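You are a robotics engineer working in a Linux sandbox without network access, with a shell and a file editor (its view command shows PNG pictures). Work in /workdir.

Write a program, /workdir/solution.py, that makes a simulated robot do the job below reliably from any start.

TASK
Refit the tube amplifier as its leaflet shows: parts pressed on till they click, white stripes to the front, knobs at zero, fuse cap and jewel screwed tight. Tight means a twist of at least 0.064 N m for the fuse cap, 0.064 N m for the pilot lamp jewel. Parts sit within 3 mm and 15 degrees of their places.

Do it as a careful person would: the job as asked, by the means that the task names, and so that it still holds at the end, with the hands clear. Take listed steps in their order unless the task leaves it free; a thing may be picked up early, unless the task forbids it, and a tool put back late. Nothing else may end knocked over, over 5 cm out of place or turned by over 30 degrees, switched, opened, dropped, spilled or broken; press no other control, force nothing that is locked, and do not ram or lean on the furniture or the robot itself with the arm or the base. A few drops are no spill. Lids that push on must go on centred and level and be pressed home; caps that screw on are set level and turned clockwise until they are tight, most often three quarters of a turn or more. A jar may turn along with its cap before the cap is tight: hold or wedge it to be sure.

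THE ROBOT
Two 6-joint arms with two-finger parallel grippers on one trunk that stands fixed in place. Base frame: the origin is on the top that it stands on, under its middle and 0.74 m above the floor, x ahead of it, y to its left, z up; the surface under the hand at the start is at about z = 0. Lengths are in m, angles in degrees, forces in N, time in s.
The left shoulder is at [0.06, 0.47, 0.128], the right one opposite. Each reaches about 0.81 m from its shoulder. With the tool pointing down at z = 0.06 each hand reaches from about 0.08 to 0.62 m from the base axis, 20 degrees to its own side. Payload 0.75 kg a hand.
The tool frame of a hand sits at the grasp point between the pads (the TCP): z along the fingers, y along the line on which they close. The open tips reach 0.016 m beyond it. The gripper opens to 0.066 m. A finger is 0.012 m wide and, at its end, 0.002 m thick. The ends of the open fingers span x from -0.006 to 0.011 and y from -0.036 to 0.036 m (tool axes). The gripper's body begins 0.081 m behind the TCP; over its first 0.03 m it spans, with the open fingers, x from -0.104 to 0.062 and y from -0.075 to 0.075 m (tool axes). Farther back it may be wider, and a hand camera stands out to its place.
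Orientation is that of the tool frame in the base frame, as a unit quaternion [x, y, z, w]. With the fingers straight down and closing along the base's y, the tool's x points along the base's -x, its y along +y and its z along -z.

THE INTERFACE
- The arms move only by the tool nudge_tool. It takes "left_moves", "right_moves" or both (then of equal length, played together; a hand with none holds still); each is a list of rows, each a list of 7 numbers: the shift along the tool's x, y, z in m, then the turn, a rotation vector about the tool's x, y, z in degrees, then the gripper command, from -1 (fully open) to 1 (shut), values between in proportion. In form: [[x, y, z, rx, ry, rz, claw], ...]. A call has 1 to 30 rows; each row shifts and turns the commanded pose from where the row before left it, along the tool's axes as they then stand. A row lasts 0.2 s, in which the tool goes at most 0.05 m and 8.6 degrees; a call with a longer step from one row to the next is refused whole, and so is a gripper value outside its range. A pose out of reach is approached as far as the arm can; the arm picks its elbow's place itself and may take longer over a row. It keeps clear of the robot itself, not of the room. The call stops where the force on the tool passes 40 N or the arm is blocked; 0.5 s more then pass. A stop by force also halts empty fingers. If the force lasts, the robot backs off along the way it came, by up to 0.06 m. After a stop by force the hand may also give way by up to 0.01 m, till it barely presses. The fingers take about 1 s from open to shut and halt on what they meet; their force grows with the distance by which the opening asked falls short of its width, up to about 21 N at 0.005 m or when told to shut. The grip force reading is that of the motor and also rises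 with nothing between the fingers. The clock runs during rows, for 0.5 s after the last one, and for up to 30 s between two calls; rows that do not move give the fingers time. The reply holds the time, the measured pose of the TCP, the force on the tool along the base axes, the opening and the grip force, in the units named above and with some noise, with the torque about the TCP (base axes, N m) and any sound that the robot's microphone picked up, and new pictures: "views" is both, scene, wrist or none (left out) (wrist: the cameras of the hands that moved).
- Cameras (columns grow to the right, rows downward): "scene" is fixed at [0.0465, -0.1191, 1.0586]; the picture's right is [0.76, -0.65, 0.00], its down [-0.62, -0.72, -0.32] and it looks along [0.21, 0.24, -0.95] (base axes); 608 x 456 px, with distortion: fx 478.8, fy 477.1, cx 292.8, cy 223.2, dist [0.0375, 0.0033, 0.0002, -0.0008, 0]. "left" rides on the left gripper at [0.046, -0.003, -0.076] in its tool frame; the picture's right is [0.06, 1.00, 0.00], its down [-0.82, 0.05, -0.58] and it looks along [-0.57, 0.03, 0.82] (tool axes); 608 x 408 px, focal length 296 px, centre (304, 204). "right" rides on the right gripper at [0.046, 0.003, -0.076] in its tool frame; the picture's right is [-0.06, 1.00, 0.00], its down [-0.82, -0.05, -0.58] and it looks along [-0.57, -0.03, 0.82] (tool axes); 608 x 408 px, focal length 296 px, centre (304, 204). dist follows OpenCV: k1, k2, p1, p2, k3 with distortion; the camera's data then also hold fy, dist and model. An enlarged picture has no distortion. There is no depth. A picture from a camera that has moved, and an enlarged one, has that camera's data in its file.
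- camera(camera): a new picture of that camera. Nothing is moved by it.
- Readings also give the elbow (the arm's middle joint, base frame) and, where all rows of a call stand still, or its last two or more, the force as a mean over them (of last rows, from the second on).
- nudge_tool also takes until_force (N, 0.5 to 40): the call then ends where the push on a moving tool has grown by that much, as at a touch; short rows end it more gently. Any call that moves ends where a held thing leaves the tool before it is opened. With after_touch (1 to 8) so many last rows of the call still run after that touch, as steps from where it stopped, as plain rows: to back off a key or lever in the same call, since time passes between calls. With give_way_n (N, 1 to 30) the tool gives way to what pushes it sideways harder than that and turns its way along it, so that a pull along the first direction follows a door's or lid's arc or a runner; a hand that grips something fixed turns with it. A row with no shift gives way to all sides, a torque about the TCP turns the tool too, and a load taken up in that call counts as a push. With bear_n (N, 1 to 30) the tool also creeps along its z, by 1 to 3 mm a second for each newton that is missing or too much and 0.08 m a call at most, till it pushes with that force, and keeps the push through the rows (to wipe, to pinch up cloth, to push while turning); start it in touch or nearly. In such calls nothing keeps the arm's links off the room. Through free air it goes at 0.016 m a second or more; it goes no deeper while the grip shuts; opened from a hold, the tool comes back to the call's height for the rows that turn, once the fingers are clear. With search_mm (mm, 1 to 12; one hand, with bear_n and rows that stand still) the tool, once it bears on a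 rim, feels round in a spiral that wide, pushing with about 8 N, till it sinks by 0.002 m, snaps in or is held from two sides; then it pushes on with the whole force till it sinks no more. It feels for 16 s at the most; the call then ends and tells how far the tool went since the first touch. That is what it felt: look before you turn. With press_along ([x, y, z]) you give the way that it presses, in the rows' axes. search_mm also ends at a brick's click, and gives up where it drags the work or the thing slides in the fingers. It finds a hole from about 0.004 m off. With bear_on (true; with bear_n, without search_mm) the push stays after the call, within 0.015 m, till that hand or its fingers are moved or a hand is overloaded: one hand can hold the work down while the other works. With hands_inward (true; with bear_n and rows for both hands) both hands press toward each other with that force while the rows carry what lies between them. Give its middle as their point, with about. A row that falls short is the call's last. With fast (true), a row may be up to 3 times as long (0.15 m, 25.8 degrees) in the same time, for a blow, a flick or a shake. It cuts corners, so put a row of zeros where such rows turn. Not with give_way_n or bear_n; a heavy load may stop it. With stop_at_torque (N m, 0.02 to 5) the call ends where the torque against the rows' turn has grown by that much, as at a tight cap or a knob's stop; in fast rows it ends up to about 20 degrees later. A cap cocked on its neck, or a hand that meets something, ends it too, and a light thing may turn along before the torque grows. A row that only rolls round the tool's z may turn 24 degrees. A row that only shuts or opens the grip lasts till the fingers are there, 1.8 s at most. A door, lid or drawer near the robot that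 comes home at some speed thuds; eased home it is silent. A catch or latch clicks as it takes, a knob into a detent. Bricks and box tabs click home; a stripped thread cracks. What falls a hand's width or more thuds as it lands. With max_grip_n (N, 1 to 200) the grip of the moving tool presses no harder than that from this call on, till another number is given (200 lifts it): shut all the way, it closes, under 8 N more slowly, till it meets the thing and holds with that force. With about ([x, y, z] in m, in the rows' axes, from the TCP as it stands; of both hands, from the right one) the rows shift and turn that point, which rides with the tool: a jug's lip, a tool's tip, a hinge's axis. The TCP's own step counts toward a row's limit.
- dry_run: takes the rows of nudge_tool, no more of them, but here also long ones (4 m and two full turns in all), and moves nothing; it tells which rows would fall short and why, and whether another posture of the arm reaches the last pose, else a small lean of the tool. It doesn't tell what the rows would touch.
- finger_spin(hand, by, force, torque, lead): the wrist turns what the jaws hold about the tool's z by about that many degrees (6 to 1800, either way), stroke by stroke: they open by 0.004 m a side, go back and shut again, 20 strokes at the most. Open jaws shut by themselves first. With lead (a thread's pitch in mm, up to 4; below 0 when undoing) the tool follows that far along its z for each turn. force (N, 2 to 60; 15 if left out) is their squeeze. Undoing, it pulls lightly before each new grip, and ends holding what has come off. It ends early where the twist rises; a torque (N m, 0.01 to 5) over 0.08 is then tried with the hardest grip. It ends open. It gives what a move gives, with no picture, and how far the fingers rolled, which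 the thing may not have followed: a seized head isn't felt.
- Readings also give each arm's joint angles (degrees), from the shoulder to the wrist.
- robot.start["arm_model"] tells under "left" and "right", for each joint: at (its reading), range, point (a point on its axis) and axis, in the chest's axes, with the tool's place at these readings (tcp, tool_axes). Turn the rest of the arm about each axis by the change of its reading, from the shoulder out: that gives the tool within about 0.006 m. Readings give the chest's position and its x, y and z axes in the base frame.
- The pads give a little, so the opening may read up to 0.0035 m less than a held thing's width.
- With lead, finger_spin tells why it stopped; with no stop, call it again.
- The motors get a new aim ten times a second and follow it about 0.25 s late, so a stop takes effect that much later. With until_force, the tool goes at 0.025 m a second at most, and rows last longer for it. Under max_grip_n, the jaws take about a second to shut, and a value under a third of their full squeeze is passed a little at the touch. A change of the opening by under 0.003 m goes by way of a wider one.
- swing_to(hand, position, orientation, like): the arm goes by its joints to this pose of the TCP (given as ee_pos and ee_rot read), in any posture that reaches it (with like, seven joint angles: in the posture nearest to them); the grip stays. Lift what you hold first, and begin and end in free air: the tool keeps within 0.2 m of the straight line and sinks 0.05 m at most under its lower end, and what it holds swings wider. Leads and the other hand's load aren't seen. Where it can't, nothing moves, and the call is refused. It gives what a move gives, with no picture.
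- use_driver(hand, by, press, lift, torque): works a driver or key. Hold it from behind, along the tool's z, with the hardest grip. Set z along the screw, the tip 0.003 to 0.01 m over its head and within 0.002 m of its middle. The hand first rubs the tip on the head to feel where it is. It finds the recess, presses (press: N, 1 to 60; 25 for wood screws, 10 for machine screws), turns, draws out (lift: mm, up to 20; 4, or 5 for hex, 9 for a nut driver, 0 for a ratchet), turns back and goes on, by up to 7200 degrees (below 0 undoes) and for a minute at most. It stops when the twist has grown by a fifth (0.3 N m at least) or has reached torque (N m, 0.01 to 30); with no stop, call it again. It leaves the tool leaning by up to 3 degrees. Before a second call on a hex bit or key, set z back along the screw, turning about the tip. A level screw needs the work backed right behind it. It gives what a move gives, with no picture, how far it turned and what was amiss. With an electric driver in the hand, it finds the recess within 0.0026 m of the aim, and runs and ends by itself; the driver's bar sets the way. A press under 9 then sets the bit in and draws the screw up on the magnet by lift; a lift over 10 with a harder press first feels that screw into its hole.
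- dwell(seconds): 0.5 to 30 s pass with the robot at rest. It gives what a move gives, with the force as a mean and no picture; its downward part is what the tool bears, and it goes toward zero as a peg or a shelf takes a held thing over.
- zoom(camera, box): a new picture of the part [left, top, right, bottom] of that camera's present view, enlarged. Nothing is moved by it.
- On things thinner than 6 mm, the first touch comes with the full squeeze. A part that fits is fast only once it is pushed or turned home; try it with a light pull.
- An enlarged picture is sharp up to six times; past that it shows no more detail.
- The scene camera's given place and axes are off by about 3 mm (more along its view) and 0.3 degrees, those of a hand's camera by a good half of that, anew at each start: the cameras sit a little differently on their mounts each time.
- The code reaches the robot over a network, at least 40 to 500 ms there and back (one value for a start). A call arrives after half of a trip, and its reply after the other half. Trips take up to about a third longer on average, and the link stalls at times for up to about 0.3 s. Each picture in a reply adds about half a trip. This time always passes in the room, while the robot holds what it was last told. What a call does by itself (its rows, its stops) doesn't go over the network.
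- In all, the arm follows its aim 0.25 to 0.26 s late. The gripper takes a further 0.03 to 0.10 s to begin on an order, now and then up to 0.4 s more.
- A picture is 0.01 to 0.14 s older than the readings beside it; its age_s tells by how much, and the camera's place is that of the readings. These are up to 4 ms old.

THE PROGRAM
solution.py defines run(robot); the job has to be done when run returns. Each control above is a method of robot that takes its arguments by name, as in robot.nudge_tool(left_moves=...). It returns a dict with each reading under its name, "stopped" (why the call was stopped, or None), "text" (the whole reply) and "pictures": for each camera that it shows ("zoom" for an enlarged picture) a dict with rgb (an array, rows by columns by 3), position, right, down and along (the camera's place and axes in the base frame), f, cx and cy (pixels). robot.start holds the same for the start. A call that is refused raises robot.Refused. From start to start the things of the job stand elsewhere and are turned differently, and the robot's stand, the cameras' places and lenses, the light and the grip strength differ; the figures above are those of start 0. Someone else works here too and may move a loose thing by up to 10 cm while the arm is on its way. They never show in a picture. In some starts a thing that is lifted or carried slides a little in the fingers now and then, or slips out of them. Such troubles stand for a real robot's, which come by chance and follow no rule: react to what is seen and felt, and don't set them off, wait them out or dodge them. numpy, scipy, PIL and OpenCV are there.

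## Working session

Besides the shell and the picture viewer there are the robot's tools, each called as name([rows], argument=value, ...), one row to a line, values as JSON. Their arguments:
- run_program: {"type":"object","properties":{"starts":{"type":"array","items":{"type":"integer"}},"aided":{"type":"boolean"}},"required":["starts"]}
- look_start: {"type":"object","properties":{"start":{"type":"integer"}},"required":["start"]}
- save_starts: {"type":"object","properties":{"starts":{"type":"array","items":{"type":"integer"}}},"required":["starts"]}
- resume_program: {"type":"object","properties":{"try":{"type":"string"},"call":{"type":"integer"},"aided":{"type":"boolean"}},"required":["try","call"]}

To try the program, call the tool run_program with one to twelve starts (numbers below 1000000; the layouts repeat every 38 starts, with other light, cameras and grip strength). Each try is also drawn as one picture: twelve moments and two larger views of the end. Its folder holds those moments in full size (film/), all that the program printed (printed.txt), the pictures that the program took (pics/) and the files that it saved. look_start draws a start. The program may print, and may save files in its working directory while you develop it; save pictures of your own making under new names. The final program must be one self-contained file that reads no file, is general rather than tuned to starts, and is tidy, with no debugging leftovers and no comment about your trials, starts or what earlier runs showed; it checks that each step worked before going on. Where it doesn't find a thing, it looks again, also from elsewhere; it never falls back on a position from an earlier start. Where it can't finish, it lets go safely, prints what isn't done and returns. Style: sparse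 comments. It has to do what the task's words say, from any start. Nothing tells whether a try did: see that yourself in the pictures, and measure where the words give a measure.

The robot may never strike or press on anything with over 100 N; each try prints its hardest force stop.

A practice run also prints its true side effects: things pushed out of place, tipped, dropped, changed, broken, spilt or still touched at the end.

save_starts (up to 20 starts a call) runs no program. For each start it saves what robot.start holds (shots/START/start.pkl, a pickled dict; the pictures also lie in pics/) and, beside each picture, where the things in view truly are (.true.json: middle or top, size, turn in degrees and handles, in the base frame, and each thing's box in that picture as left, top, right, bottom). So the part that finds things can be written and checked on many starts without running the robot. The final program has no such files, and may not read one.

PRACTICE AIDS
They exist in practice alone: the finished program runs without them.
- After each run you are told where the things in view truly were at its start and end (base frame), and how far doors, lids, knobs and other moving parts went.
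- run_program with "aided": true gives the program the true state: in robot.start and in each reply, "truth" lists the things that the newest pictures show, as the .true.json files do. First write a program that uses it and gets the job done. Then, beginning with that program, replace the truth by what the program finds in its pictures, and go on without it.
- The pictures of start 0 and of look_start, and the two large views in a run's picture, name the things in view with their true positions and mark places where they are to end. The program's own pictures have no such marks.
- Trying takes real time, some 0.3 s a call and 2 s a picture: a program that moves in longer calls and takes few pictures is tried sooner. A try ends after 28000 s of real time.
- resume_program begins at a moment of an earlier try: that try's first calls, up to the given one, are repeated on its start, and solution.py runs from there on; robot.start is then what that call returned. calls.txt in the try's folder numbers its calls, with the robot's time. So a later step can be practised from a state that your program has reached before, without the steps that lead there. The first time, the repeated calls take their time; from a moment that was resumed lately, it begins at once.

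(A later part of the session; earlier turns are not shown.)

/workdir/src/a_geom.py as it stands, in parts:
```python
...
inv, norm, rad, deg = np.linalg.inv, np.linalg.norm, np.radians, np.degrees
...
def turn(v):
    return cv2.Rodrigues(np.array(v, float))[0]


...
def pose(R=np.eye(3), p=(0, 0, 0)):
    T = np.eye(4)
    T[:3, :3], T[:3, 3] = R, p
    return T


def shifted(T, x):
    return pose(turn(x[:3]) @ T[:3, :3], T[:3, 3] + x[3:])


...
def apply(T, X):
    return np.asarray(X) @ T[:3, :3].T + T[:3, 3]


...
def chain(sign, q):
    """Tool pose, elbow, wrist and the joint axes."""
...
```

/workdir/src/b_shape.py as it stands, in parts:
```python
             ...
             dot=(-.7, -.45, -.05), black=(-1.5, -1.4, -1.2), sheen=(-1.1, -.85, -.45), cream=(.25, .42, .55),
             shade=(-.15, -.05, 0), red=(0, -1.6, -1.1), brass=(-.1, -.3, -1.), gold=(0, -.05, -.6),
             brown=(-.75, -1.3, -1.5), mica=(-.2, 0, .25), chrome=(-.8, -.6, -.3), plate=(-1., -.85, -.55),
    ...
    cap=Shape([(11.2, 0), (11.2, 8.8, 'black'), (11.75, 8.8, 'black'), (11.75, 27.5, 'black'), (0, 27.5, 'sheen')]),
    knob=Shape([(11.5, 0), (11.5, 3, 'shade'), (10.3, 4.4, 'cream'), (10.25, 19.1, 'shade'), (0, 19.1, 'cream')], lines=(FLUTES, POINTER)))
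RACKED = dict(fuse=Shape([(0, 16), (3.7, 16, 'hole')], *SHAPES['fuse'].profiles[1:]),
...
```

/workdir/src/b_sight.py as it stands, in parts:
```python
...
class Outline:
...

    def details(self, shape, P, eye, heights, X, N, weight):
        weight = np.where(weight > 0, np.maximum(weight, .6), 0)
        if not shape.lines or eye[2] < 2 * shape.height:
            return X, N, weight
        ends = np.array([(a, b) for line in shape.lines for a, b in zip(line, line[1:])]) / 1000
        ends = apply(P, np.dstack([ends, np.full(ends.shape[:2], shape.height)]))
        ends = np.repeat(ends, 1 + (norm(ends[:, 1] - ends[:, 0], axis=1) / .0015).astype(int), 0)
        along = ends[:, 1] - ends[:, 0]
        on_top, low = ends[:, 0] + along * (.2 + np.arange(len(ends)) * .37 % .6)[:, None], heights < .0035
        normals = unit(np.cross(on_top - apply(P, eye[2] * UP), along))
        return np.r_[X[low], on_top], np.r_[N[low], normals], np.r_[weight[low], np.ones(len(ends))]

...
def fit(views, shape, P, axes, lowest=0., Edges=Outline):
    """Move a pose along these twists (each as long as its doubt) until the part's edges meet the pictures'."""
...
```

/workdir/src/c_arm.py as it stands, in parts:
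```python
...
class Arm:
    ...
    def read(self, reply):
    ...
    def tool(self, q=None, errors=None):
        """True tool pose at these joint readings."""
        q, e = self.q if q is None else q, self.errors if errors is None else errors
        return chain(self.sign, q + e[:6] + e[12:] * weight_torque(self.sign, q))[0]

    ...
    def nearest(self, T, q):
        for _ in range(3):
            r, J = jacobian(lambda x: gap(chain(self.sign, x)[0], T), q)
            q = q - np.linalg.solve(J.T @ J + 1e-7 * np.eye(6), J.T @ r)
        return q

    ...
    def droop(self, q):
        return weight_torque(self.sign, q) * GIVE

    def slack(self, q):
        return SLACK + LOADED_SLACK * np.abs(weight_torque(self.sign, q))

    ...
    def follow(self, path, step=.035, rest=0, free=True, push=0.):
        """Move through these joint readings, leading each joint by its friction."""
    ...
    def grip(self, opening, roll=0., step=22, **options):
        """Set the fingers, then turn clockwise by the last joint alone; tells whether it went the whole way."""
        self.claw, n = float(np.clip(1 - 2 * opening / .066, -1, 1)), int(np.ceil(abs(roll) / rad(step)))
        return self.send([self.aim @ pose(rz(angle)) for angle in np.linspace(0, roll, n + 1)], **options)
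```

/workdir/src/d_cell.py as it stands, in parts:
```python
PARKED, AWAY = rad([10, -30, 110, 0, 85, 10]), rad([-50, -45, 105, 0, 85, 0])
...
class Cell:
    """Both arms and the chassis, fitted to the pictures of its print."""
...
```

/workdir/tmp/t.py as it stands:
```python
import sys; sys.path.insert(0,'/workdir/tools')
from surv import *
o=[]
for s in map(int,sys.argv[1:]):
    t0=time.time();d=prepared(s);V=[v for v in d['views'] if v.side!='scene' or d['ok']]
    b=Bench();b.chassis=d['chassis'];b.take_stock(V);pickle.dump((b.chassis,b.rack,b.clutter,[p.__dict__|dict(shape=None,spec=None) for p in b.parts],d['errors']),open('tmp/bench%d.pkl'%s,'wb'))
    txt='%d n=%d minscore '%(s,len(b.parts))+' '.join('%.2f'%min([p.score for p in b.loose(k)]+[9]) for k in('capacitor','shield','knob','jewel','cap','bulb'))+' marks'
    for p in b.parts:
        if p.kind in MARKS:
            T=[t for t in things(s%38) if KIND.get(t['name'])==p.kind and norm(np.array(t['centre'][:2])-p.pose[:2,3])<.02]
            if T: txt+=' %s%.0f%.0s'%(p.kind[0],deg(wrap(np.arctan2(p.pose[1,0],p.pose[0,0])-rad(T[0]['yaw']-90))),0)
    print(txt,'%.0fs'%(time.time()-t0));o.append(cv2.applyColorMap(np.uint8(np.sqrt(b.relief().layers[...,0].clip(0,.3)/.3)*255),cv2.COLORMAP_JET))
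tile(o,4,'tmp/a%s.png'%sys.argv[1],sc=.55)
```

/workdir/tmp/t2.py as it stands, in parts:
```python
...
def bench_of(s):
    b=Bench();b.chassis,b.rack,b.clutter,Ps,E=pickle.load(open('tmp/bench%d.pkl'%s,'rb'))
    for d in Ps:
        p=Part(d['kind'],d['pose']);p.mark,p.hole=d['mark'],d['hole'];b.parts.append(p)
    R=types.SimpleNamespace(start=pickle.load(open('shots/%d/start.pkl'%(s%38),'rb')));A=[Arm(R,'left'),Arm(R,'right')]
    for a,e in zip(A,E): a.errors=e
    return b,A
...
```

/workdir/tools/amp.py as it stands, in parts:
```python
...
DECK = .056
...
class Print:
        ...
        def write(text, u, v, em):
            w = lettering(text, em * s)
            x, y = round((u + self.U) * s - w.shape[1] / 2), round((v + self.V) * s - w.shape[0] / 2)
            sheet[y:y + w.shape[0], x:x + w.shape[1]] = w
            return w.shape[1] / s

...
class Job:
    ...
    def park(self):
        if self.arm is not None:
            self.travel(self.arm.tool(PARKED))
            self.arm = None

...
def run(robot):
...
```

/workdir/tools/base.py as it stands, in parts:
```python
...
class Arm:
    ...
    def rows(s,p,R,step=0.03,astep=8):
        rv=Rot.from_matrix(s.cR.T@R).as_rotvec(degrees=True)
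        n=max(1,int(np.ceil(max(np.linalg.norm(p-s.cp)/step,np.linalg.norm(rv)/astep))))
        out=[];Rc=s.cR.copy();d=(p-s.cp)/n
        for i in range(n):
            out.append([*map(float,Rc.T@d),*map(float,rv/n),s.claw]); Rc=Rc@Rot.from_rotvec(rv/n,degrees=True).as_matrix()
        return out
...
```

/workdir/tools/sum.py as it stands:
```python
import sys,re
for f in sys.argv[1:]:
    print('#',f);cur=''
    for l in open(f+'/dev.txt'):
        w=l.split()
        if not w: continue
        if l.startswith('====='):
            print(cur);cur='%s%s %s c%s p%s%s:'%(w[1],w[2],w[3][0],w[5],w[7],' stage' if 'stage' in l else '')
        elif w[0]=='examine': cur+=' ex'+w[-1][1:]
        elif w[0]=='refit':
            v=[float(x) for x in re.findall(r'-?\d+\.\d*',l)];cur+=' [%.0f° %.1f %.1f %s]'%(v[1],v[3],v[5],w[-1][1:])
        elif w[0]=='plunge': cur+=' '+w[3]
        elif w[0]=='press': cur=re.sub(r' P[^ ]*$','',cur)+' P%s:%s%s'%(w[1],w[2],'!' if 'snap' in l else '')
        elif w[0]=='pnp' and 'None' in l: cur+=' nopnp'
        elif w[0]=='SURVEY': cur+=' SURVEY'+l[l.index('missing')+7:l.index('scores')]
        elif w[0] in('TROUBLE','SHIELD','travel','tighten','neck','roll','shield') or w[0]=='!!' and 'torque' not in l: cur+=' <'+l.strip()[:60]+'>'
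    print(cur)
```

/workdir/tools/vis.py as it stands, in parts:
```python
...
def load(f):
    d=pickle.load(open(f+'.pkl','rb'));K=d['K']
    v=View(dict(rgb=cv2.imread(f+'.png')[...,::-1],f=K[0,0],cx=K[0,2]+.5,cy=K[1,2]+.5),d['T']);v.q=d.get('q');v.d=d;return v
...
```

```bash
cd /workdir; python - <<'E'
def sub(f,*pairs):
    s=open(f).read()
    for a,b in pairs:
        assert s.count(a)==1,(f,a,s.count(a))
        s=s.replace(a,b)
    open(f,'w').write(s)
sub('src/b_shape.py',("(10.3, 4.4, 'cream')","(10.3, 4.4, 'skirt')"),("shade=(-.15, -.05, 0),","shade=(-.15, -.05, 0), skirt=(-.15, -.05, 0),"))
sub('src/b_sight.py',("""heights, X, N, weight):
        return X, N, weight
""","""heights, X, N, weight):
        return X, N, weight * self.step.any(1)
"""))
sub('tmp/t2.py',("p.mark,p.hole=d['mark'],d['hole']","p.hole=d['hole']"))
E
cat > tools/mock.py <<'E'
import sys,types; sys.path.insert(0,'/workdir/tools'); sys.path.insert(0,'/workdir/tmp')
import os,pickle,numpy as np,amp
from t2 import *
s=int(sys.argv[1]);b,A=bench_of(s);rng=np.random.default_rng(s);start=pickle.load(open('shots/%d/start.pkl'%(s%38),'rb'));os.chdir('tmp')
class R:
    Refused=Exception
    def __init__(r): r.start=start;r.t=0;r.calls=0;r.S={a.side:[a.aim.copy(),a.q.copy(),.066] for a in A};r.turn=0;r.pics=0
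    def nudge_tool(r,left_moves=None,right_moves=None,**o):
        side='left' if left_moves else 'right';rows=left_moves or right_moves;S=r.S[side];a=job.cell.arms[side=='right'];r.calls+=1;r.t+=.8+.2*len(rows);stop=None;text=''
        assert len(rows)<=30
        for w in rows:
            assert norm(w[:3])<=.05 and (norm(w[3:6])<=8.6 or norm(w[3:5])<1e-6 and abs(w[5])<=24),w
            S[0]=S[0]@pose(turn(rad(w[3:6])),w[:3]);c=a.nearest(S[0],S[1]-a.droop(S[1]));c=c+a.droop(c+a.droop(c));S[1]=np.clip(S[1],c-a.slack(c),c+a.slack(c))
            if 'stop_at_torque' in o:
                r.turn+=w[5]
                if r.turn>1000:
                    stop='the torque grew';S[0]=chain(a.sign,S[1])[0]
                    if o['stop_at_torque']>.09: r.turn=0
                    break
        want=(1-rows[-1][6])*.033
        if abs(want-S[2])>.003 and not(want==0 and job.load): r.t+=.8
        S[2]=want or CUR[0].spec.width-.0015
        z=apply(a.tool(S[1]),job.load.grip[:3,3])[2]-DECK-job.load.spec.seat if job.load else apply(a.tool(S[1]),[0,0,.016])[2]-DECK-.0653
        if z<.0005: text='heard: snap'
        T,e=chain(a.sign,S[1])[:2]
        return {'t':r.t,'text':text,'stopped':stop,side+'_width':S[2],side+'_wrist_force':[0,0,0],side+'_torque':[0,0,0],side+'_joint angles':np.insert(deg(S[1]),2,0),side+'_ee_rot':Rot.from_matrix(T[:3,:3]).as_quat(),side+'_ee_pos':T[:3,3],side+'_elbow':e}
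r=R();CUR=[None];J=amp.Job
def init(self,robot,old=J.__init__):
    global job;old(self,robot);job=self
J.__init__=init
def sv(self):
    self.park();self.bench=b;self.cell.chassis=b.chassis
    for x,y in zip(self.cell.arms,A): x.errors=y.errors;x.follow([AWAY])
def cu(self,part,P): CUR[0]=part;r.pics+=1;return types.SimpleNamespace(open=np.ones(2))
J.survey=sv;J.closeup=cu;amp.Cell.offset=lambda *a:None;amp.keep=lambda *a,**k:0;amp.dev_trouble=lambda j:0
amp.fit=lambda v,sh,P,ax,*a,**k:(shifted(P,rng.normal(size=len(ax))*.15@np.array(ax)),.7);amp.find_mark=lambda *a:(0.,1.)
amp.run(r);print('sim %.0f calls %d pics %d cpu %.0f'%(r.t,r.calls,r.pics,time.process_time()))
E
sh tools/mk.sh; python tmp/t.py 38 42 | cut -c1-60; python tools/mock.py 38; python tools/sum.py tmp | cut -c1-200; tail -5 tmp/dev.txt
```

```text
38 n=20 minscore 0.62 0.74 0.65 0.66 0.65 0.71 marks p0 p-3 
42 n=20 minscore 0.68 0.73 0.64 0.67 0.59 0.68 marks p2 p-2 
sim 1257 calls 570 pics 90 cpu 32
# tmp

power0 l c0.0 p0: ex.70 nopnp [-0° -0.2 0.3 .70] nopnp [-0° -0.7 -0.1 .70] [0. P0:-1.0!
power1 l c0.9 p0: ex.70 nopnp [-0° -0.1 -0.3 .70] nopnp [-0° -0.6 0.3 .70] [0. P0:-1.0!
rectifier0 l c0.0 p0: ex.70 nopnp [0° 0.5 0.2 .70] nopnp [0° -0.0 -0.4 .70] [0. P0:-1.1!
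capacitor0 l c4.6 p-16: ex.70 nopnp [-0° -0.2 -0.2 .70] nopnp [-0° -0.4 -0.1 .70] [0. P0:-1.0!
capacitor1 l c0.7 p0: ex.70 nopnp [-0° -0.1 0.1 .70] nopnp [-0° -0.0 0.3 .70] [0. P0:-0.9!
preamp0 l c1.3 p8: ex.70 nopnp [-0° 0.0 0.0 .70] nopnp [-0° -0.1 0.1 .70] [0. P0:-1.0!
preamp1 l c0.7 p0: ex.70 nopnp [-0° -0.4 -0.3 .70] nopnp [0° 0.4 -0.2 .70] [0. P0:-1.0!
preamp2 l c0.7 p0: ex.70 nopnp [-0° -0.1 -0.4 .70] nopnp [-0° -0.1 -0.1 .70] [0. P0:-1.0!
shield0 l c1.8 p8: ex.70 nopnp [-0° -0.1 0.2 .70] nopnp [0° 0.3 -0.1 .70] <shield short 0.0> P0:-1.0!
shield1 r c6.5 p0 stage: ex.70 [0° 0.1 -0.0 .70]
shield1 l c1.5 p8: ex.70 nopnp [0° -0.1 -0.1 .70] nopnp [-0° -0.1 0.1 .70] <shield short 0.0> P0:-1.0!
shield2 r c8.7 p-24 stage: ex.70 [-0° -0.1 -0.0 .70]
shield2 l c1.5 p8: ex.70 nopnp [-0° -0.3 0.1 .70] nopnp [0° 0.2 -0.3 .70] <shield short 0.0> P0:-1.0!
bulb0 l c0.7 p0: ex.70 nopnp [0° 0.1 -0.1 .70] nopnp [-0° -0.1 0.0 .70] [0. P0:-1.0!
fuse0 l c1.9 p-8: ex.70 nopnp [-0° -0.0 -0.1 .70] nopnp [-0° -0.2 0.1 .70] [0.
jewel0 r c18.1 p16 stage: ex.70 [-0° 0.1 -0.2 .70]
jewel0 l c12.1 p0: ex.70 nopnp [0° 0.3 0.1 .70] nopnp [-0° -0.1 0.2 .70] [0. <roll range 15 12> <tighten 0.0 False after 991 0 heard: snapheard: snapheard: s>
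cap0 r c6.6 p0: ex.70 nopnp [0° -0.2 -0.2 .70] nopnp [0° -0.1 -0.0 .70] [0. <roll range 30 0> <tighten 0.0 False after 998 0 heard: snapheard: snapheard: s>
knob0 l c3.8 p16: ex.70 nopnp [-0° -0.1 0.2 .70] nopnp [1° 0.1 -0.2 .70] [0. P0:-1.0!
knob1 r c6.1 p0 stage: ex.70 [-0° -0.1 0.2 .70]
knob1 l c1.8 p0: ex.70 nopnp [-0° -0.1 0.2 .70] nopnp [-0° 0.1 0.0 .70] [0. P0:-1.0!
knob2 r c4.2 p16: ex.70 nopnp [-0° -0.1 0.1 .70] nopnp [-0° -0.1 0.1 .70] [0. P0:-1.0!
knob3 r c5.5 p16: ex.70 nopnp [-0° -0.1 -0.1 .70] nopnp [-0° -0.3 -0.1 .70] [0. P0:-1.0!
knob4 r c7.1 p8 stage: ex.70 [0° -0.0 0.1 .70]
knob4 l c2.5 p8: ex.70 nopnp [-0° 0.2 -0.1 .70] nopnp [0° -0.2 0.0 .70] [0. P0:-1.0!
refit [-0.14  0.05 -0.54 -0.21 -0.02  0.04] wide 0.70 score 0.70
hover [-0.01 -0.   -0.    0.02 -0.03 -0.  ]
plunge 0 aim [0. 0.] at [ 0.04 -0.07] depth 5.5 
press 0 -1.0 heard: snap
check knob [-0.09 -0.15  0.4 ] score 0.70 mark 0 (1.00) heard: snapheard: snapheard: snapheard: snap cpu 32
```

```bash
cd /workdir; cat > tools/sum.py <<'E'
import sys,re
NUM=r'-?\d+\.\d*'
full='-a' in sys.argv
for f in [a for a in sys.argv[1:] if a!='-a']:
    out=[];cur='';odd=True;quiet=[];t=''
    def flush():
        if cur.strip(): (out if odd or full else quiet).append(cur)
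    for l in open(f+'/dev.txt'):
        w=l.split()
        if not w: continue
        v=[float(x) for x in re.findall(NUM,l)]
        if l.startswith('====='):
            flush();odd=False;t=w[-1];cur='%s%s %s c%s p%s%s:'%(w[1],w[2],w[3][0],w[5],w[7],' stage' if 'stage' in l else '')
        elif w[0]=='examine': cur+=' ex'+w[-1][1:];odd|=v[-1]<.4
        elif w[0]=='refit':
            if v[-1]<.35 or abs(v[1])>3 or max(abs(v[3]),abs(v[5]))>3: cur+=' [%.0f° %.1f %.1f %s]'%(v[1],v[3],v[5],w[-1][1:]);odd=True
        elif w[0]=='plunge': cur+=' %.1f'%v[4];odd|=int(w[1])>1
        elif w[0]=='press': cur=re.sub(r' P[^ ]*$','',cur)+' P%s:%s%s'%(w[1],w[2],'!' if 'snap' in l else '');odd|=int(w[1])>15
        elif w[0]=='SURVEY': m=l[l.index('missing')+7:l.index('scores')];cur+=' SURVEY'+m;odd=len(m)>5 or len(cur)>20
        elif w[0]=='check': cur+=' =%.1f'%v[2]+(' m'+w[w.index('mark')+1] if 'mark' in w else '');odd|=abs(v[2])>2.5 or 'pop' in l
        elif w[0]=='roll': cur+=' roll%s+%s'%(w[2],w[3])
        elif w[0]=='tighten': cur+=' tight%s/%s%s'%(w[4],w[1],'?' if w[2]=='True' else '');odd=True
        elif w[0] in('shield','fuse') or w[0]=='set': cur+=' s%s'%v[0];odd|=(v[0]>4 if w[0]!='set' else not 1<v[0]<6.5)
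        elif w[0] in('TROUBLE','travel','Traceback','NOTE') or w[0]=='!!' and 'torque' not in l: cur+=' <'+l.strip()[:60]+'>';odd=True
    flush();print('#',f[-12:],'t',t,'plain',len(quiet),'|',open(f+'/printed.txt').read().replace('not done: ','-').replace('\n',' ')[:150] if f!='tmp' else '')
    for c in out: print('  ',c[:330])
E
/usr/bin/time -f %MkB python tmp/t.py 38 | cut -c1-50; free -m; cat /sys/fs/cgroup/memory.max 2>/dev/null
```

```text
               total        used        free      shared  buff/cache   available
Mem:            3984         351        3397          13         477        3632
Swap:              0           0           0
bash: /usr/bin/time: No such file or directory
```

run_program(starts=[114,115,116,117,118,119,120,121,122,123,124,125])

```text
start 114: the program ran to its end; ended at 1706 s after 1011 calls; force stops 0; side effects: none; picture: runs/029_start114/film.png
truly, at the start (base frame, m): cartridge fuse middle [0.267, 0.302, 0.02], turned 87.0 degrees; power tube middle [0.433, 0.4, 0.057], turned -73.0 degrees; power tube middle [0.375, 0.297, 0.057], turned -128.0 degrees; rectifier tube middle [0.429, 0.294, 0.052], turned -43.0 degrees; filter capacitor middle [0.155, 0.165, 0.038], turned -108.0 degrees; filter capacitor middle [0.406, 0.491, 0.038], turned 41.0 degrees; preamp tube middle [0.377, 0.35, 0.042], turned -93.0 degrees; tube shield middle [0.211, -0.086, 0.032], turned 23.0 degrees; preamp tube middle [0.326, 0.405, 0.042], turned -53.0 degrees; tube shield middle [0.461, -0.187, 0.032], turned -125.0 degrees; preamp tube middle [0.321, 0.299, 0.042], turned -13.0 degrees; tube shield middle [0.502, -0.046, 0.032], turned 40.0 degrees; amplifier knob middle [0.259, -0.134, 0.01], turned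 -146.0 degrees; amplifier knob middle [0.14, -0.155, 0.01], turned -95.0 degrees; amplifier knob middle [0.315, -0.13, 0.01], turned -30.0 degrees; amplifier knob middle [0.331, -0.194, 0.01], turned -122.0 degrees
truly, at the end (base frame, m): power tube middle [0.397, 0.117, 0.108], turned -89.0 degrees; power tube middle [0.397, 0.177, 0.108], turned -86.0 degrees; rectifier tube middle [0.397, 0.057, 0.103], turned -91.0 degrees; filter capacitor middle [0.329, 0.007, 0.095], turned -88.0 degrees; filter capacitor middle [0.329, -0.051, 0.095], turned -90.0 degrees; tube shield middle [0.331, 0.067, 0.089], turned -16.0 degrees; tube shield middle [0.331, 0.122, 0.089], turned -51.0 degrees; tube shield middle [0.331, 0.177, 0.089], turned -112.0 degrees; amplifier knob middle [0.275, 0.149, 0.068], turned -90.0 degrees; amplifier knob middle [0.275, 0.19, 0.068], turned -90.0 degrees; amplifier knob middle [0.275, 0.108, 0.068], turned -90.0 degrees; amplifier knob middle [0.275, 0.067, 0.068], turned -90.0 degrees; amplifier knob middle [0.275, 0.026, 0.068], turned -98.0 degrees; fuse cap middle [0.273, -0.06, 0.081], turned -53.0 degrees; pilot lamp jewel middle [0.273, -0.018, 0.074], turned -59.0 degrees; service case middle [0.321, -0.41, 0.017], turned -90.0 degrees

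start 115: the program ran to its end; ended at 734 s after 461 calls; force stops 0; side effects: amp fuse is still touched; picture: runs/029_start115/film.png
truly, at the start (base frame, m): cartridge fuse middle [0.315, 0.166, 0.02], turned 89.0 degrees; power tube middle [0.479, 0.269, 0.057], turned -71.0 degrees; power tube middle [0.423, 0.164, 0.057], turned -126.0 degrees; rectifier tube middle [0.477, 0.163, 0.052], turned -41.0 degrees; filter capacitor middle [0.137, 0.195, 0.038], turned 134.0 degrees; filter capacitor middle [0.264, 0.391, 0.038], turned -9.0 degrees; preamp tube middle [0.424, 0.217, 0.042], turned -91.0 degrees; tube shield middle [0.453, -0.285, 0.032], turned 81.0 degrees; preamp tube middle [0.371, 0.271, 0.042], turned -51.0 degrees; tube shield middle [0.648, -0.257, 0.032], turned 99.0 degrees; preamp tube middle [0.369, 0.165, 0.042], turned -11.0 degrees; tube shield middle [0.507, -0.089, 0.032], turned -129.0 degrees; amplifier knob middle [0.181, -0.169, 0.01], turned 109.0 degrees; amplifier knob middle [0.254, -0.256, 0.01], turned -90.0 degrees; amplifier knob middle [0.326, -0.229, 0.01], turned -117.0 degrees; amplifier knob middle [0.336, -0.274, 0.01], turned -87.0 degrees
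truly, at the end (base frame, m): cartridge fuse middle [0.313, 0.167, 0.02], turned 89.0 degrees; power tube middle [0.397, 0.017, 0.108], turned -90.0 degrees; power tube middle [0.397, 0.077, 0.108], turned -84.0 degrees; rectifier tube middle [0.397, -0.043, 0.103], turned -90.0 degrees; filter capacitor middle [0.329, -0.151, 0.095], turned -89.0 degrees; filter capacitor middle [0.329, -0.093, 0.095], turned -89.0 degrees; preamp tube middle [0.331, 0.022, 0.086], turned -140.0 degrees; tube shield middle [0.331, -0.033, 0.089], turned 159.0 degrees; preamp tube middle [0.331, -0.033, 0.086], turned -60.0 degrees; tube shield middle [0.648, -0.257, 0.032], turned 99.0 degrees; preamp tube middle [0.331, 0.077, 0.086], turned -60.0 degrees; tube shield middle [0.331, 0.022, 0.089], turned -55.0 degrees; amplifier knob middle [0.181, -0.169, 0.01], turned 109.0 degrees; amplifier knob middle [0.254, -0.256, 0.01], turned -90.0 degrees; amplifier knob middle [0.326, -0.229, 0.01], turned -117.0 degrees; amplifier knob middle [0.254, -0.303, 0.01], turned -127.0 degrees
not done: shield 2
crash fuse 0

start 116: the program ran to its end; ended at 1926 s after 1083 calls; force stops 0; side effects: none; picture: runs/029_start116/film.png
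truly, at the start (base frame, m): cartridge fuse middle [0.328, 0.241, 0.02], turned 89.0 degrees; power tube middle [0.491, 0.345, 0.057], turned -71.0 degrees; power tube middle [0.436, 0.24, 0.057], turned -126.0 degrees; rectifier tube middle [0.49, 0.239, 0.052], turned -41.0 degrees; filter capacitor middle [0.11, 0.06, 0.038], turned -62.0 degrees; filter capacitor middle [0.311, 0.452, 0.038], turned 81.0 degrees; preamp tube middle [0.436, 0.293, 0.042], turned -91.0 degrees; tube shield middle [0.494, -0.213, 0.032], turned 161.0 degrees; preamp tube middle [0.383, 0.346, 0.042], turned -51.0 degrees; tube shield middle [0.5, 0.091, 0.032], turned 60.0 degrees; preamp tube middle [0.382, 0.24, 0.042], turned -11.0 degrees; tube shield middle [0.505, -0.265, 0.032], turned -72.0 degrees; amplifier knob middle [0.143, -0.144, 0.01], turned -133.0 degrees; amplifier knob middle [0.22, -0.223, 0.01], turned -50.0 degrees; amplifier knob middle [0.287, -0.21, 0.01], turned -1.0 degrees; amplifier knob middle [0.431, -0.167, 0.01], turned -87.0 degrees
truly, at the end (base frame, m): power tube middle [0.397, 0.067, 0.108], turned -89.0 degrees; power tube middle [0.397, 0.127, 0.108], turned -83.0 degrees; rectifier tube middle [0.397, 0.007, 0.103], turned -90.0 degrees; filter capacitor middle [0.329, -0.101, 0.095], turned -90.0 degrees; filter capacitor middle [0.329, -0.043, 0.096], turned -94.0 degrees; tube shield middle [0.331, 0.072, 0.089], turned -109.0 degrees; tube shield middle [0.331, 0.017, 0.089], turned 53.0 degrees; tube shield middle [0.331, 0.127, 0.089], turned 77.0 degrees; amplifier knob middle [0.275, 0.14, 0.068], turned -96.0 degrees; amplifier knob middle [0.275, 0.058, 0.068], turned -83.0 degrees; amplifier knob middle [0.275, 0.099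, 0.068], turned -91.0 degrees; amplifier knob middle [0.275, -0.024, 0.068], turned -97.0 degrees; amplifier knob middle [0.275, 0.017, 0.068], turned -89.0 degrees; fuse cap middle [0.273, -0.11, 0.081], turned 32.0 degrees; pilot lamp jewel middle [0.273, -0.068, 0.074], turned 46.0 degrees; service case middle [0.321, -0.46, 0.017], turned -90.0 degrees

start 117: the program ran to its end; ended at 1514 s after 948 calls; force stops 0; side effects: none; picture: runs/029_start117/film.png
truly, at the start (base frame, m): cartridge fuse middle [0.305, 0.223, 0.02], turned 97.0 degrees; power tube middle [0.452, 0.348, 0.057], turned -63.0 degrees; power tube middle [0.412, 0.236, 0.057], turned -118.0 degrees; rectifier tube middle [0.465, 0.243, 0.052], turned -33.0 degrees; filter capacitor middle [0.209, 0.305, 0.038], turned -22.0 degrees; filter capacitor middle [0.592, 0.378, 0.038], turned -141.0 degrees; preamp tube middle [0.405, 0.289, 0.042], turned -83.0 degrees; tube shield middle [0.187, -0.109, 0.032], turned -12.0 degrees; preamp tube middle [0.345, 0.335, 0.042], turned -43.0 degrees; tube shield middle [0.444, -0.258, 0.032], turned -15.0 degrees; preamp tube middle [0.358, 0.23, 0.042], turned -3.0 degrees; tube shield middle [0.496, -0.092, 0.032], turned 152.0 degrees; amplifier knob middle [0.27, -0.18, 0.01], turned -69.0 degrees; amplifier knob middle [0.222, -0.198, 0.01], turned -75.0 degrees; amplifier knob middle [0.418, -0.17, 0.01], turned -21.0 degrees; amplifier knob middle [0.327, -0.266, 0.01], turned 128.0 degrees
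truly, at the end (base frame, m): power tube middle [0.397, 0.067, 0.108], turned -89.0 degrees; power tube middle [0.397, 0.127, 0.108], turned -86.0 degrees; rectifier tube middle [0.397, 0.007, 0.103], turned -88.0 degrees; filter capacitor middle [0.329, -0.043, 0.095], turned -89.0 degrees; filter capacitor middle [0.329, -0.101, 0.095], turned -89.0 degrees; tube shield middle [0.331, 0.017, 0.089], turned 22.0 degrees; tube shield middle [0.331, 0.072, 0.089], turned 61.0 degrees; tube shield middle [0.331, 0.127, 0.089], turned 67.0 degrees; amplifier knob middle [0.275, 0.099, 0.068], turned -90.0 degrees; amplifier knob middle [0.275, 0.14, 0.068], turned -90.0 degrees; amplifier knob middle [0.275, 0.017, 0.068], turned -91.0 degrees; amplifier knob middle [0.275, 0.058, 0.068], turned -90.0 degrees; amplifier knob middle [0.275, -0.024, 0.068], turned -91.0 degrees; fuse cap middle [0.273, -0.11, 0.081], turned -130.0 degrees; pilot lamp jewel middle [0.273, -0.068, 0.074], turned -47.0 degrees; service case middle [0.321, -0.46, 0.017], turned -90.0 degrees

start 118: the program ran to its end; ended at 1807 s after 1004 calls; force stops 0; side effects: none; picture: runs/029_start118/film.png
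truly, at the start (base frame, m): cartridge fuse middle [0.292, 0.209, 0.02], turned 94.0 degrees; power tube middle [0.446, 0.327, 0.057], turned -66.0 degrees; power tube middle [0.4, 0.218, 0.057], turned -121.0 degrees; rectifier tube middle [0.454, 0.222, 0.052], turned -36.0 degrees; filter capacitor middle [0.232, 0.427, 0.038], turned -155.0 degrees; filter capacitor middle [0.33, 0.402, 0.038], turned 143.0 degrees; preamp tube middle [0.396, 0.27, 0.042], turned -86.0 degrees; tube shield middle [0.442, -0.268, 0.032], turned 51.0 degrees; preamp tube middle [0.338, 0.319, 0.042], turned -46.0 degrees; tube shield middle [0.498, 0.021, 0.032], turned -124.0 degrees; preamp tube middle [0.346, 0.214, 0.042], turned -6.0 degrees; tube shield middle [0.494, -0.13, 0.032], turned -49.0 degrees; amplifier knob middle [0.158, -0.06, 0.01], turned -115.0 degrees; amplifier knob middle [0.268, -0.181, 0.01], turned -52.0 degrees; amplifier knob middle [0.337, -0.2, 0.01], turned 32.0 degrees; amplifier knob middle [0.204, -0.245, 0.01], turned -88.0 degrees
truly, at the end (base frame, m): power tube middle [0.397, 0.067, 0.108], turned -92.0 degrees; power tube middle [0.397, 0.127, 0.108], turned -89.0 degrees; rectifier tube middle [0.397, 0.007, 0.103], turned -90.0 degrees; filter capacitor middle [0.329, -0.043, 0.095], turned -91.0 degrees; filter capacitor middle [0.329, -0.101, 0.095], turned -88.0 degrees; tube shield middle [0.331, 0.017, 0.089], turned -149.0 degrees; tube shield middle [0.331, 0.127, 0.089], turned -120.0 degrees; tube shield middle [0.331, 0.072, 0.089], turned 165.0 degrees; amplifier knob middle [0.275, 0.14, 0.068], turned -89.0 degrees; amplifier knob middle [0.275, 0.058, 0.068], turned -89.0 degrees; amplifier knob middle [0.275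, 0.017, 0.068], turned -91.0 degrees; amplifier knob middle [0.275, -0.024, 0.068], turned -91.0 degrees; amplifier knob middle [0.275, 0.099, 0.068], turned -90.0 degrees; fuse cap middle [0.273, -0.11, 0.081], turned 72.0 degrees; pilot lamp jewel middle [0.273, -0.068, 0.074], turned 170.0 degrees; service case middle [0.321, -0.46, 0.017], turned -90.0 degrees

start 119: the program ran to its end; ended at 1736 s after 967 calls; force stops 0; side effects: none; picture: runs/029_start119/film.png
truly, at the start (base frame, m): power tube middle [0.453, 0.385, 0.057], turned -65.0 degrees; power tube middle [0.409, 0.274, 0.057], turned -120.0 degrees; rectifier tube middle [0.462, 0.279, 0.052], turned -35.0 degrees; filter capacitor middle [0.141, 0.146, 0.038], turned -144.0 degrees; filter capacitor middle [0.297, 0.46, 0.038], turned 13.0 degrees; preamp tube middle [0.404, 0.327, 0.042], turned -85.0 degrees; tube shield middle [0.532, -0.161, 0.032], turned 164.0 degrees; preamp tube middle [0.345, 0.375, 0.042], turned -45.0 degrees; tube shield middle [0.489, -0.072, 0.032], turned 32.0 degrees; preamp tube middle [0.355, 0.27, 0.042], turned -5.0 degrees; tube shield middle [0.495, 0.139, 0.032], turned -33.0 degrees; amplifier knob middle [0.188, -0.067, 0.01], turned -55.0 degrees; amplifier knob middle [0.248, -0.194, 0.01], turned -48.0 degrees; amplifier knob middle [0.26, -0.126, 0.01], turned -55.0 degrees; amplifier knob middle [0.446, -0.217, 0.01], turned -141.0 degrees; amplifier knob middle [0.307, -0.161, 0.01], turned -63.0 degrees
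truly, at the end (base frame, m): power tube middle [0.397, 0.117, 0.108], turned -86.0 degrees; power tube middle [0.397, 0.177, 0.108], turned -83.0 degrees; rectifier tube middle [0.397, 0.057, 0.103], turned -86.0 degrees; filter capacitor middle [0.329, -0.052, 0.095], turned -87.0 degrees; filter capacitor middle [0.329, 0.006, 0.095], turned -88.0 degrees; tube shield middle [0.331, 0.121, 0.089], turned -95.0 degrees; tube shield middle [0.331, 0.176, 0.089], turned -44.0 degrees; tube shield middle [0.331, 0.066, 0.089], turned -59.0 degrees; amplifier knob middle [0.275, 0.189, 0.068], turned -90.0 degrees; amplifier knob middle [0.275, 0.066, 0.068], turned -89.0 degrees; amplifier knob middle [0.275, 0.107, 0.068], turned -89.0 degrees; amplifier knob middle [0.275, 0.025, 0.068], turned -90.0 degrees; amplifier knob middle [0.275, 0.148, 0.068], turned -85.0 degrees; fuse cap middle [0.273, -0.061, 0.081], turned 54.0 degrees; pilot lamp jewel middle [0.273, -0.019, 0.074], turned 2.0 degrees; service case middle [0.321, -0.41, 0.017], turned -90.0 degrees

start 120: the program ran to its end; ended at 1980 s after 1210 calls; force stops 0; side effects: none; picture: runs/029_start120/film.png
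truly, at the start (base frame, m): cartridge fuse middle [0.292, 0.254, 0.02], turned 89.0 degrees; power tube middle [0.456, 0.356, 0.057], turned -71.0 degrees; power tube middle [0.4, 0.251, 0.057], turned -126.0 degrees; rectifier tube middle [0.454, 0.25, 0.052], turned -41.0 degrees; filter capacitor middle [0.148, 0.099, 0.038], turned -75.0 degrees; filter capacitor middle [0.381, 0.479, 0.038], turned 85.0 degrees; preamp tube middle [0.401, 0.304, 0.042], turned -91.0 degrees; tube shield middle [0.09, -0.195, 0.032], turned 121.0 degrees; preamp tube middle [0.348, 0.359, 0.042], turned -51.0 degrees; tube shield middle [0.47, -0.066, 0.032], turned -92.0 degrees; preamp tube middle [0.346, 0.253, 0.042], turned -11.0 degrees; tube shield middle [0.495, -0.001, 0.032], turned -96.0 degrees; amplifier knob middle [0.187, -0.194, 0.01], turned -73.0 degrees; amplifier knob middle [0.265, -0.164, 0.01], turned -93.0 degrees; amplifier knob middle [0.336, -0.184, 0.01], turned -27.0 degrees; amplifier knob middle [0.32, -0.246, 0.01], turned 83.0 degrees
truly, at the end (base frame, m): power tube middle [0.396, 0.067, 0.108], turned -91.0 degrees; power tube middle [0.395, 0.127, 0.108], turned -88.0 degrees; rectifier tube middle [0.396, 0.007, 0.103], turned -92.0 degrees; filter capacitor middle [0.329, -0.101, 0.095], turned -90.0 degrees; filter capacitor middle [0.328, -0.043, 0.095], turned -93.0 degrees; tube shield middle [0.33, 0.017, 0.089], turned 133.0 degrees; tube shield middle [0.33, 0.072, 0.089], turned 20.0 degrees; tube shield middle [0.329, 0.127, 0.089], turned 88.0 degrees; amplifier knob middle [0.273, 0.139, 0.068], turned -89.0 degrees; amplifier knob middle [0.274, -0.025, 0.068], turned -91.0 degrees; amplifier knob middle [0.274,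 0.057, 0.068], turned -88.0 degrees; amplifier knob middle [0.274, 0.016, 0.068], turned -89.0 degrees; amplifier knob middle [0.274, 0.098, 0.068], turned -88.0 degrees; fuse cap middle [0.273, -0.111, 0.081], turned 80.0 degrees; pilot lamp jewel middle [0.273, -0.069, 0.078], turned 55.0 degrees; service case middle [0.321, -0.46, 0.017], turned -90.0 degrees
not done: jewel 0

start 121: the program ran to its end; ended at 1634 s after 976 calls; force stops 0; side effects: none; picture: runs/029_start121/film.png
truly, at the start (base frame, m): cartridge fuse middle [0.301, 0.224, 0.02], turned 86.0 degrees; power tube middle [0.47, 0.318, 0.057], turned -74.0 degrees; power tube middle [0.409, 0.216, 0.057], turned -129.0 degrees; rectifier tube middle [0.463, 0.212, 0.052], turned -44.0 degrees; filter capacitor middle [0.266, 0.439, 0.038], turned 173.0 degrees; filter capacitor middle [0.188, 0.27, 0.038], turned -100.0 degrees; preamp tube middle [0.412, 0.269, 0.042], turned -94.0 degrees; tube shield middle [0.165, 0.032, 0.032], turned -70.0 degrees; preamp tube middle [0.362, 0.326, 0.042], turned -54.0 degrees; tube shield middle [0.489, 0.107, 0.032], turned -124.0 degrees; preamp tube middle [0.355, 0.22, 0.042], turned -14.0 degrees; tube shield middle [0.487, -0.007, 0.032], turned -72.0 degrees; amplifier knob middle [0.24, -0.199, 0.01], turned -162.0 degrees; amplifier knob middle [0.207, -0.126, 0.01], turned -61.0 degrees; amplifier knob middle [0.306, -0.178, 0.01], turned -123.0 degrees; amplifier knob middle [0.261, -0.262, 0.01], turned -91.0 degrees
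truly, at the end (base frame, m): power tube middle [0.397, 0.067, 0.108], turned -88.0 degrees; power tube middle [0.397, 0.127, 0.108], turned -84.0 degrees; rectifier tube middle [0.397, 0.007, 0.103], turned -92.0 degrees; filter capacitor middle [0.329, -0.043, 0.095], turned -89.0 degrees; filter capacitor middle [0.329, -0.101, 0.095], turned -90.0 degrees; tube shield middle [0.331, 0.017, 0.089], turned -45.0 degrees; tube shield middle [0.331, 0.072, 0.089], turned -50.0 degrees; preamp tube middle [0.331, 0.127, 0.086], turned -79.0 degrees; tube shield middle [0.331, 0.127, 0.089], turned 159.0 degrees; amplifier knob middle [0.275, 0.099, 0.068], turned -97.0 degrees; amplifier knob middle [0.275, 0.14, 0.068], turned -91.0 degrees; amplifier knob middle [0.275, -0.024, 0.068], turned -91.0 degrees; amplifier knob middle [0.275, 0.017, 0.068], turned -89.0 degrees; amplifier knob middle [0.275, 0.058, 0.068], turned -90.0 degrees; fuse cap middle [0.273, -0.11, 0.081], turned 56.0 degrees; pilot lamp jewel middle [0.273, -0.068, 0.074], turned -95.0 degrees

start 122: the program ran to its end; ended at 1844 s after 1210 calls; force stops 0; side effects: none; picture: runs/029_start122/film.png
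truly, at the start (base frame, m): cartridge fuse middle [0.321, 0.235, 0.02], turned 84.0 degrees; power tube middle [0.493, 0.323, 0.057], turned -76.0 degrees; power tube middle [0.428, 0.223, 0.057], turned -131.0 degrees; rectifier tube middle [0.482, 0.218, 0.052], turned -46.0 degrees; filter capacitor middle [0.478, 0.04, 0.038], turned -4.0 degrees; preamp tube middle [0.434, 0.276, 0.042], turned -96.0 degrees; tube shield middle [0.493, -0.038, 0.032], turned -126.0 degrees; preamp tube middle [0.386, 0.334, 0.042], turned -56.0 degrees; tube shield middle [0.195, -0.137, 0.032], turned -18.0 degrees; preamp tube middle [0.374, 0.229, 0.042], turned -16.0 degrees; tube shield middle [0.497, -0.159, 0.032], turned 52.0 degrees; amplifier knob middle [0.26, -0.198, 0.01], turned -118.0 degrees; amplifier knob middle [0.147, -0.161, 0.01], turned -58.0 degrees; amplifier knob middle [0.215, -0.194, 0.01], turned -54.0 degrees; amplifier knob middle [0.333, -0.277, 0.01], turned -88.0 degrees; amplifier knob middle [0.307, -0.171, 0.01], turned -101.0 degrees
truly, at the end (base frame, m): power tube middle [0.397, 0.067, 0.108], turned -89.0 degrees; power tube middle [0.397, 0.127, 0.108], turned -86.0 degrees; rectifier tube middle [0.397, 0.007, 0.103], turned -90.0 degrees; filter capacitor middle [0.329, -0.043, 0.095], turned -88.0 degrees; filter capacitor middle [0.329, -0.101, 0.095], turned -90.0 degrees; tube shield middle [0.331, 0.127, 0.089], turned 139.0 degrees; tube shield middle [0.331, 0.017, 0.089], turned 15.0 degrees; tube shield middle [0.331, 0.072, 0.089], turned 86.0 degrees; amplifier knob middle [0.275, 0.099, 0.068], turned -90.0 degrees; amplifier knob middle [0.275, 0.14, 0.068], turned -89.0 degrees; amplifier knob middle [0.275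, 0.058, 0.068], turned -90.0 degrees; amplifier knob middle [0.275, 0.017, 0.068], turned -90.0 degrees; amplifier knob middle [0.275, -0.024, 0.068], turned -90.0 degrees; fuse cap middle [0.273, -0.11, 0.081], turned -48.0 degrees; pilot lamp jewel middle [0.273, -0.068, 0.074], turned 138.0 degrees; service case middle [0.321, -0.46, 0.017], turned -90.0 degrees

start 123: the program ran to its end; ended at 1794 s after 969 calls; force stops 0; side effects: none; picture: runs/029_start123/film.png
truly, at the start (base frame, m): power tube middle [0.402, 0.373, 0.057], turned -59.0 degrees; power tube middle [0.37, 0.258, 0.057], turned -114.0 degrees; rectifier tube middle [0.423, 0.269, 0.052], turned -29.0 degrees; filter capacitor middle [0.125, 0.085, 0.038], turned -109.0 degrees; filter capacitor middle [0.487, 0.031, 0.038], turned 90.0 degrees; preamp tube middle [0.359, 0.31, 0.042], turned -79.0 degrees; tube shield middle [0.45, -0.275, 0.032], turned 129.0 degrees; preamp tube middle [0.296, 0.351, 0.042], turned -39.0 degrees; tube shield middle [0.506, -0.097, 0.032], turned 158.0 degrees; preamp tube middle [0.317, 0.247, 0.042], turned 1.0 degrees; tube shield middle [0.551, -0.181, 0.032], turned 69.0 degrees; amplifier knob middle [0.136, -0.131, 0.01], turned -41.0 degrees; amplifier knob middle [0.252, -0.212, 0.01], turned 174.0 degrees; amplifier knob middle [0.332, -0.19, 0.01], turned -81.0 degrees; amplifier knob middle [0.24, -0.26, 0.01], turned -159.0 degrees; amplifier knob middle [0.478, -0.187, 0.01], turned -81.0 degrees
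truly, at the end (base frame, m): power tube middle [0.397, 0.067, 0.108], turned -87.0 degrees; power tube middle [0.397, 0.127, 0.108], turned -85.0 degrees; rectifier tube middle [0.397, 0.007, 0.103], turned -88.0 degrees; filter capacitor middle [0.329, -0.101, 0.095], turned -91.0 degrees; filter capacitor middle [0.329, -0.043, 0.096], turned -88.0 degrees; tube shield middle [0.331, 0.017, 0.089], turned -75.0 degrees; tube shield middle [0.331, 0.072, 0.089], turned 91.0 degrees; tube shield middle [0.331, 0.127, 0.089], turned -61.0 degrees; amplifier knob middle [0.275, 0.14, 0.068], turned -89.0 degrees; amplifier knob middle [0.275, 0.058, 0.068], turned -90.0 degrees; amplifier knob middle [0.275, 0.099, 0.068], turned -90.0 degrees; amplifier knob middle [0.275, -0.024, 0.068], turned -94.0 degrees; amplifier knob middle [0.275, 0.017, 0.068], turned -91.0 degrees; pilot bulb middle [0.325, 0.413, 0.006], turned 15.0 degrees; fuse cap middle [0.273, -0.11, 0.081], turned 47.0 degrees; pilot lamp jewel middle [0.426, -0.195, 0.015], turned -57.0 degrees
not done: bulb 0
not done: jewel 0

start 124: the program ran to its end; ended at 2259 s after 1268 calls; force stops 0; side effects: none; picture: runs/029_start124/film.png
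truly, at the start (base frame, m): cartridge fuse middle [0.288, 0.216, 0.02], turned 95.0 degrees; power tube middle [0.44, 0.336, 0.057], turned -65.0 degrees; power tube middle [0.395, 0.226, 0.057], turned -120.0 degrees; rectifier tube middle [0.449, 0.23, 0.052], turned -35.0 degrees; filter capacitor middle [0.182, 0.251, 0.038], turned -47.0 degrees; filter capacitor middle [0.554, 0.359, 0.038], turned -119.0 degrees; preamp tube middle [0.391, 0.278, 0.042], turned -85.0 degrees; tube shield middle [0.097, -0.067, 0.032], turned 17.0 degrees; preamp tube middle [0.332, 0.327, 0.042], turned -45.0 degrees; tube shield middle [0.184, -0.225, 0.032], turned 110.0 degrees; preamp tube middle [0.342, 0.221, 0.042], turned -5.0 degrees; tube shield middle [0.502, -0.197, 0.032], turned -163.0 degrees; amplifier knob middle [0.145, -0.107, 0.01], turned -120.0 degrees; amplifier knob middle [0.241, -0.204, 0.01], turned -60.0 degrees; amplifier knob middle [0.318, -0.17, 0.01], turned 4.0 degrees; amplifier knob middle [0.439, -0.177, 0.01], turned -109.0 degrees
truly, at the end (base frame, m): power tube middle [0.397, 0.067, 0.108], turned -91.0 degrees; power tube middle [0.397, 0.127, 0.108], turned -86.0 degrees; rectifier tube middle [0.397, 0.007, 0.103], turned -90.0 degrees; filter capacitor middle [0.329, -0.101, 0.095], turned -89.0 degrees; filter capacitor middle [0.329, -0.043, 0.095], turned -89.0 degrees; tube shield middle [0.331, 0.017, 0.089], turned 131.0 degrees; tube shield middle [0.331, 0.127, 0.089], turned 133.0 degrees; tube shield middle [0.331, 0.072, 0.089], turned -121.0 degrees; amplifier knob middle [0.275, 0.14, 0.068], turned -91.0 degrees; amplifier knob middle [0.275, 0.099, 0.068], turned -90.0 degrees; amplifier knob middle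 [0.275, -0.024, 0.068], turned -90.0 degrees; amplifier knob middle [0.275, 0.058, 0.068], turned -89.0 degrees; amplifier knob middle [0.275, 0.017, 0.068], turned -90.0 degrees; fuse cap middle [0.273, -0.11, 0.081], turned -3.0 degrees; pilot lamp jewel middle [0.273, -0.068, 0.074], turned -63.0 degrees; service case middle [0.321, -0.46, 0.017], turned -90.0 degrees

start 125: the program ran to its end; ended at 1288 s after 810 calls; force stops 0; side effects: none; picture: runs/029_start125/film.png
truly, at the start (base frame, m): cartridge fuse middle [0.307, 0.235, 0.02], turned 88.0 degrees; power tube middle [0.472, 0.335, 0.057], turned -72.0 degrees; power tube middle [0.415, 0.231, 0.057], turned -127.0 degrees; rectifier tube middle [0.468, 0.229, 0.052], turned -42.0 degrees; filter capacitor middle [0.177, 0.311, 0.038], turned -105.0 degrees; filter capacitor middle [0.333, 0.419, 0.038], turned -46.0 degrees; preamp tube middle [0.416, 0.284, 0.042], turned -92.0 degrees; tube shield middle [0.151, -0.186, 0.032], turned -177.0 degrees; preamp tube middle [0.365, 0.339, 0.042], turned -52.0 degrees; tube shield middle [0.486, 0.056, 0.032], turned -76.0 degrees; preamp tube middle [0.361, 0.233, 0.042], turned -12.0 degrees; tube shield middle [0.209, -0.138, 0.032], turned -146.0 degrees; amplifier knob middle [0.171, -0.053, 0.01], turned -124.0 degrees; amplifier knob middle [0.203, -0.212, 0.01], turned -43.0 degrees; amplifier knob middle [0.219, -0.057, 0.01], turned -2.0 degrees; amplifier knob middle [0.264, -0.239, 0.01], turned -138.0 degrees
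truly, at the end (base frame, m): power tube middle [0.397, 0.067, 0.108], turned -90.0 degrees; power tube middle [0.397, 0.127, 0.108], turned -88.0 degrees; rectifier tube middle [0.397, 0.007, 0.103], turned -89.0 degrees; filter capacitor middle [0.329, -0.043, 0.095], turned -89.0 degrees; filter capacitor middle [0.329, -0.101, 0.095], turned -89.0 degrees; tube shield middle [0.331, 0.127, 0.089], turned -168.0 degrees; tube shield middle [0.331, 0.017, 0.089], turned -65.0 degrees; tube shield middle [0.331, 0.072, 0.089], turned -149.0 degrees; amplifier knob middle [0.275, 0.14, 0.068], turned -90.0 degrees; amplifier knob middle [0.275, 0.058, 0.068], turned -89.0 degrees; amplifier knob middle [0.275, -0.024, 0.068], turned -88.0 degrees; amplifier knob middle [0.275, 0.017, 0.068], turned -90.0 degrees; amplifier knob middle [0.275, 0.099, 0.068], turned -89.0 degrees; pilot bulb middle [0.254, 0.266, 0.006], turned -94.0 degrees; fuse cap middle [0.273, -0.11, 0.081], turned -20.0 degrees; pilot lamp jewel middle [0.507, -0.107, 0.015], turned -59.0 degrees
not done: bulb 0
not done: jewel 0
```

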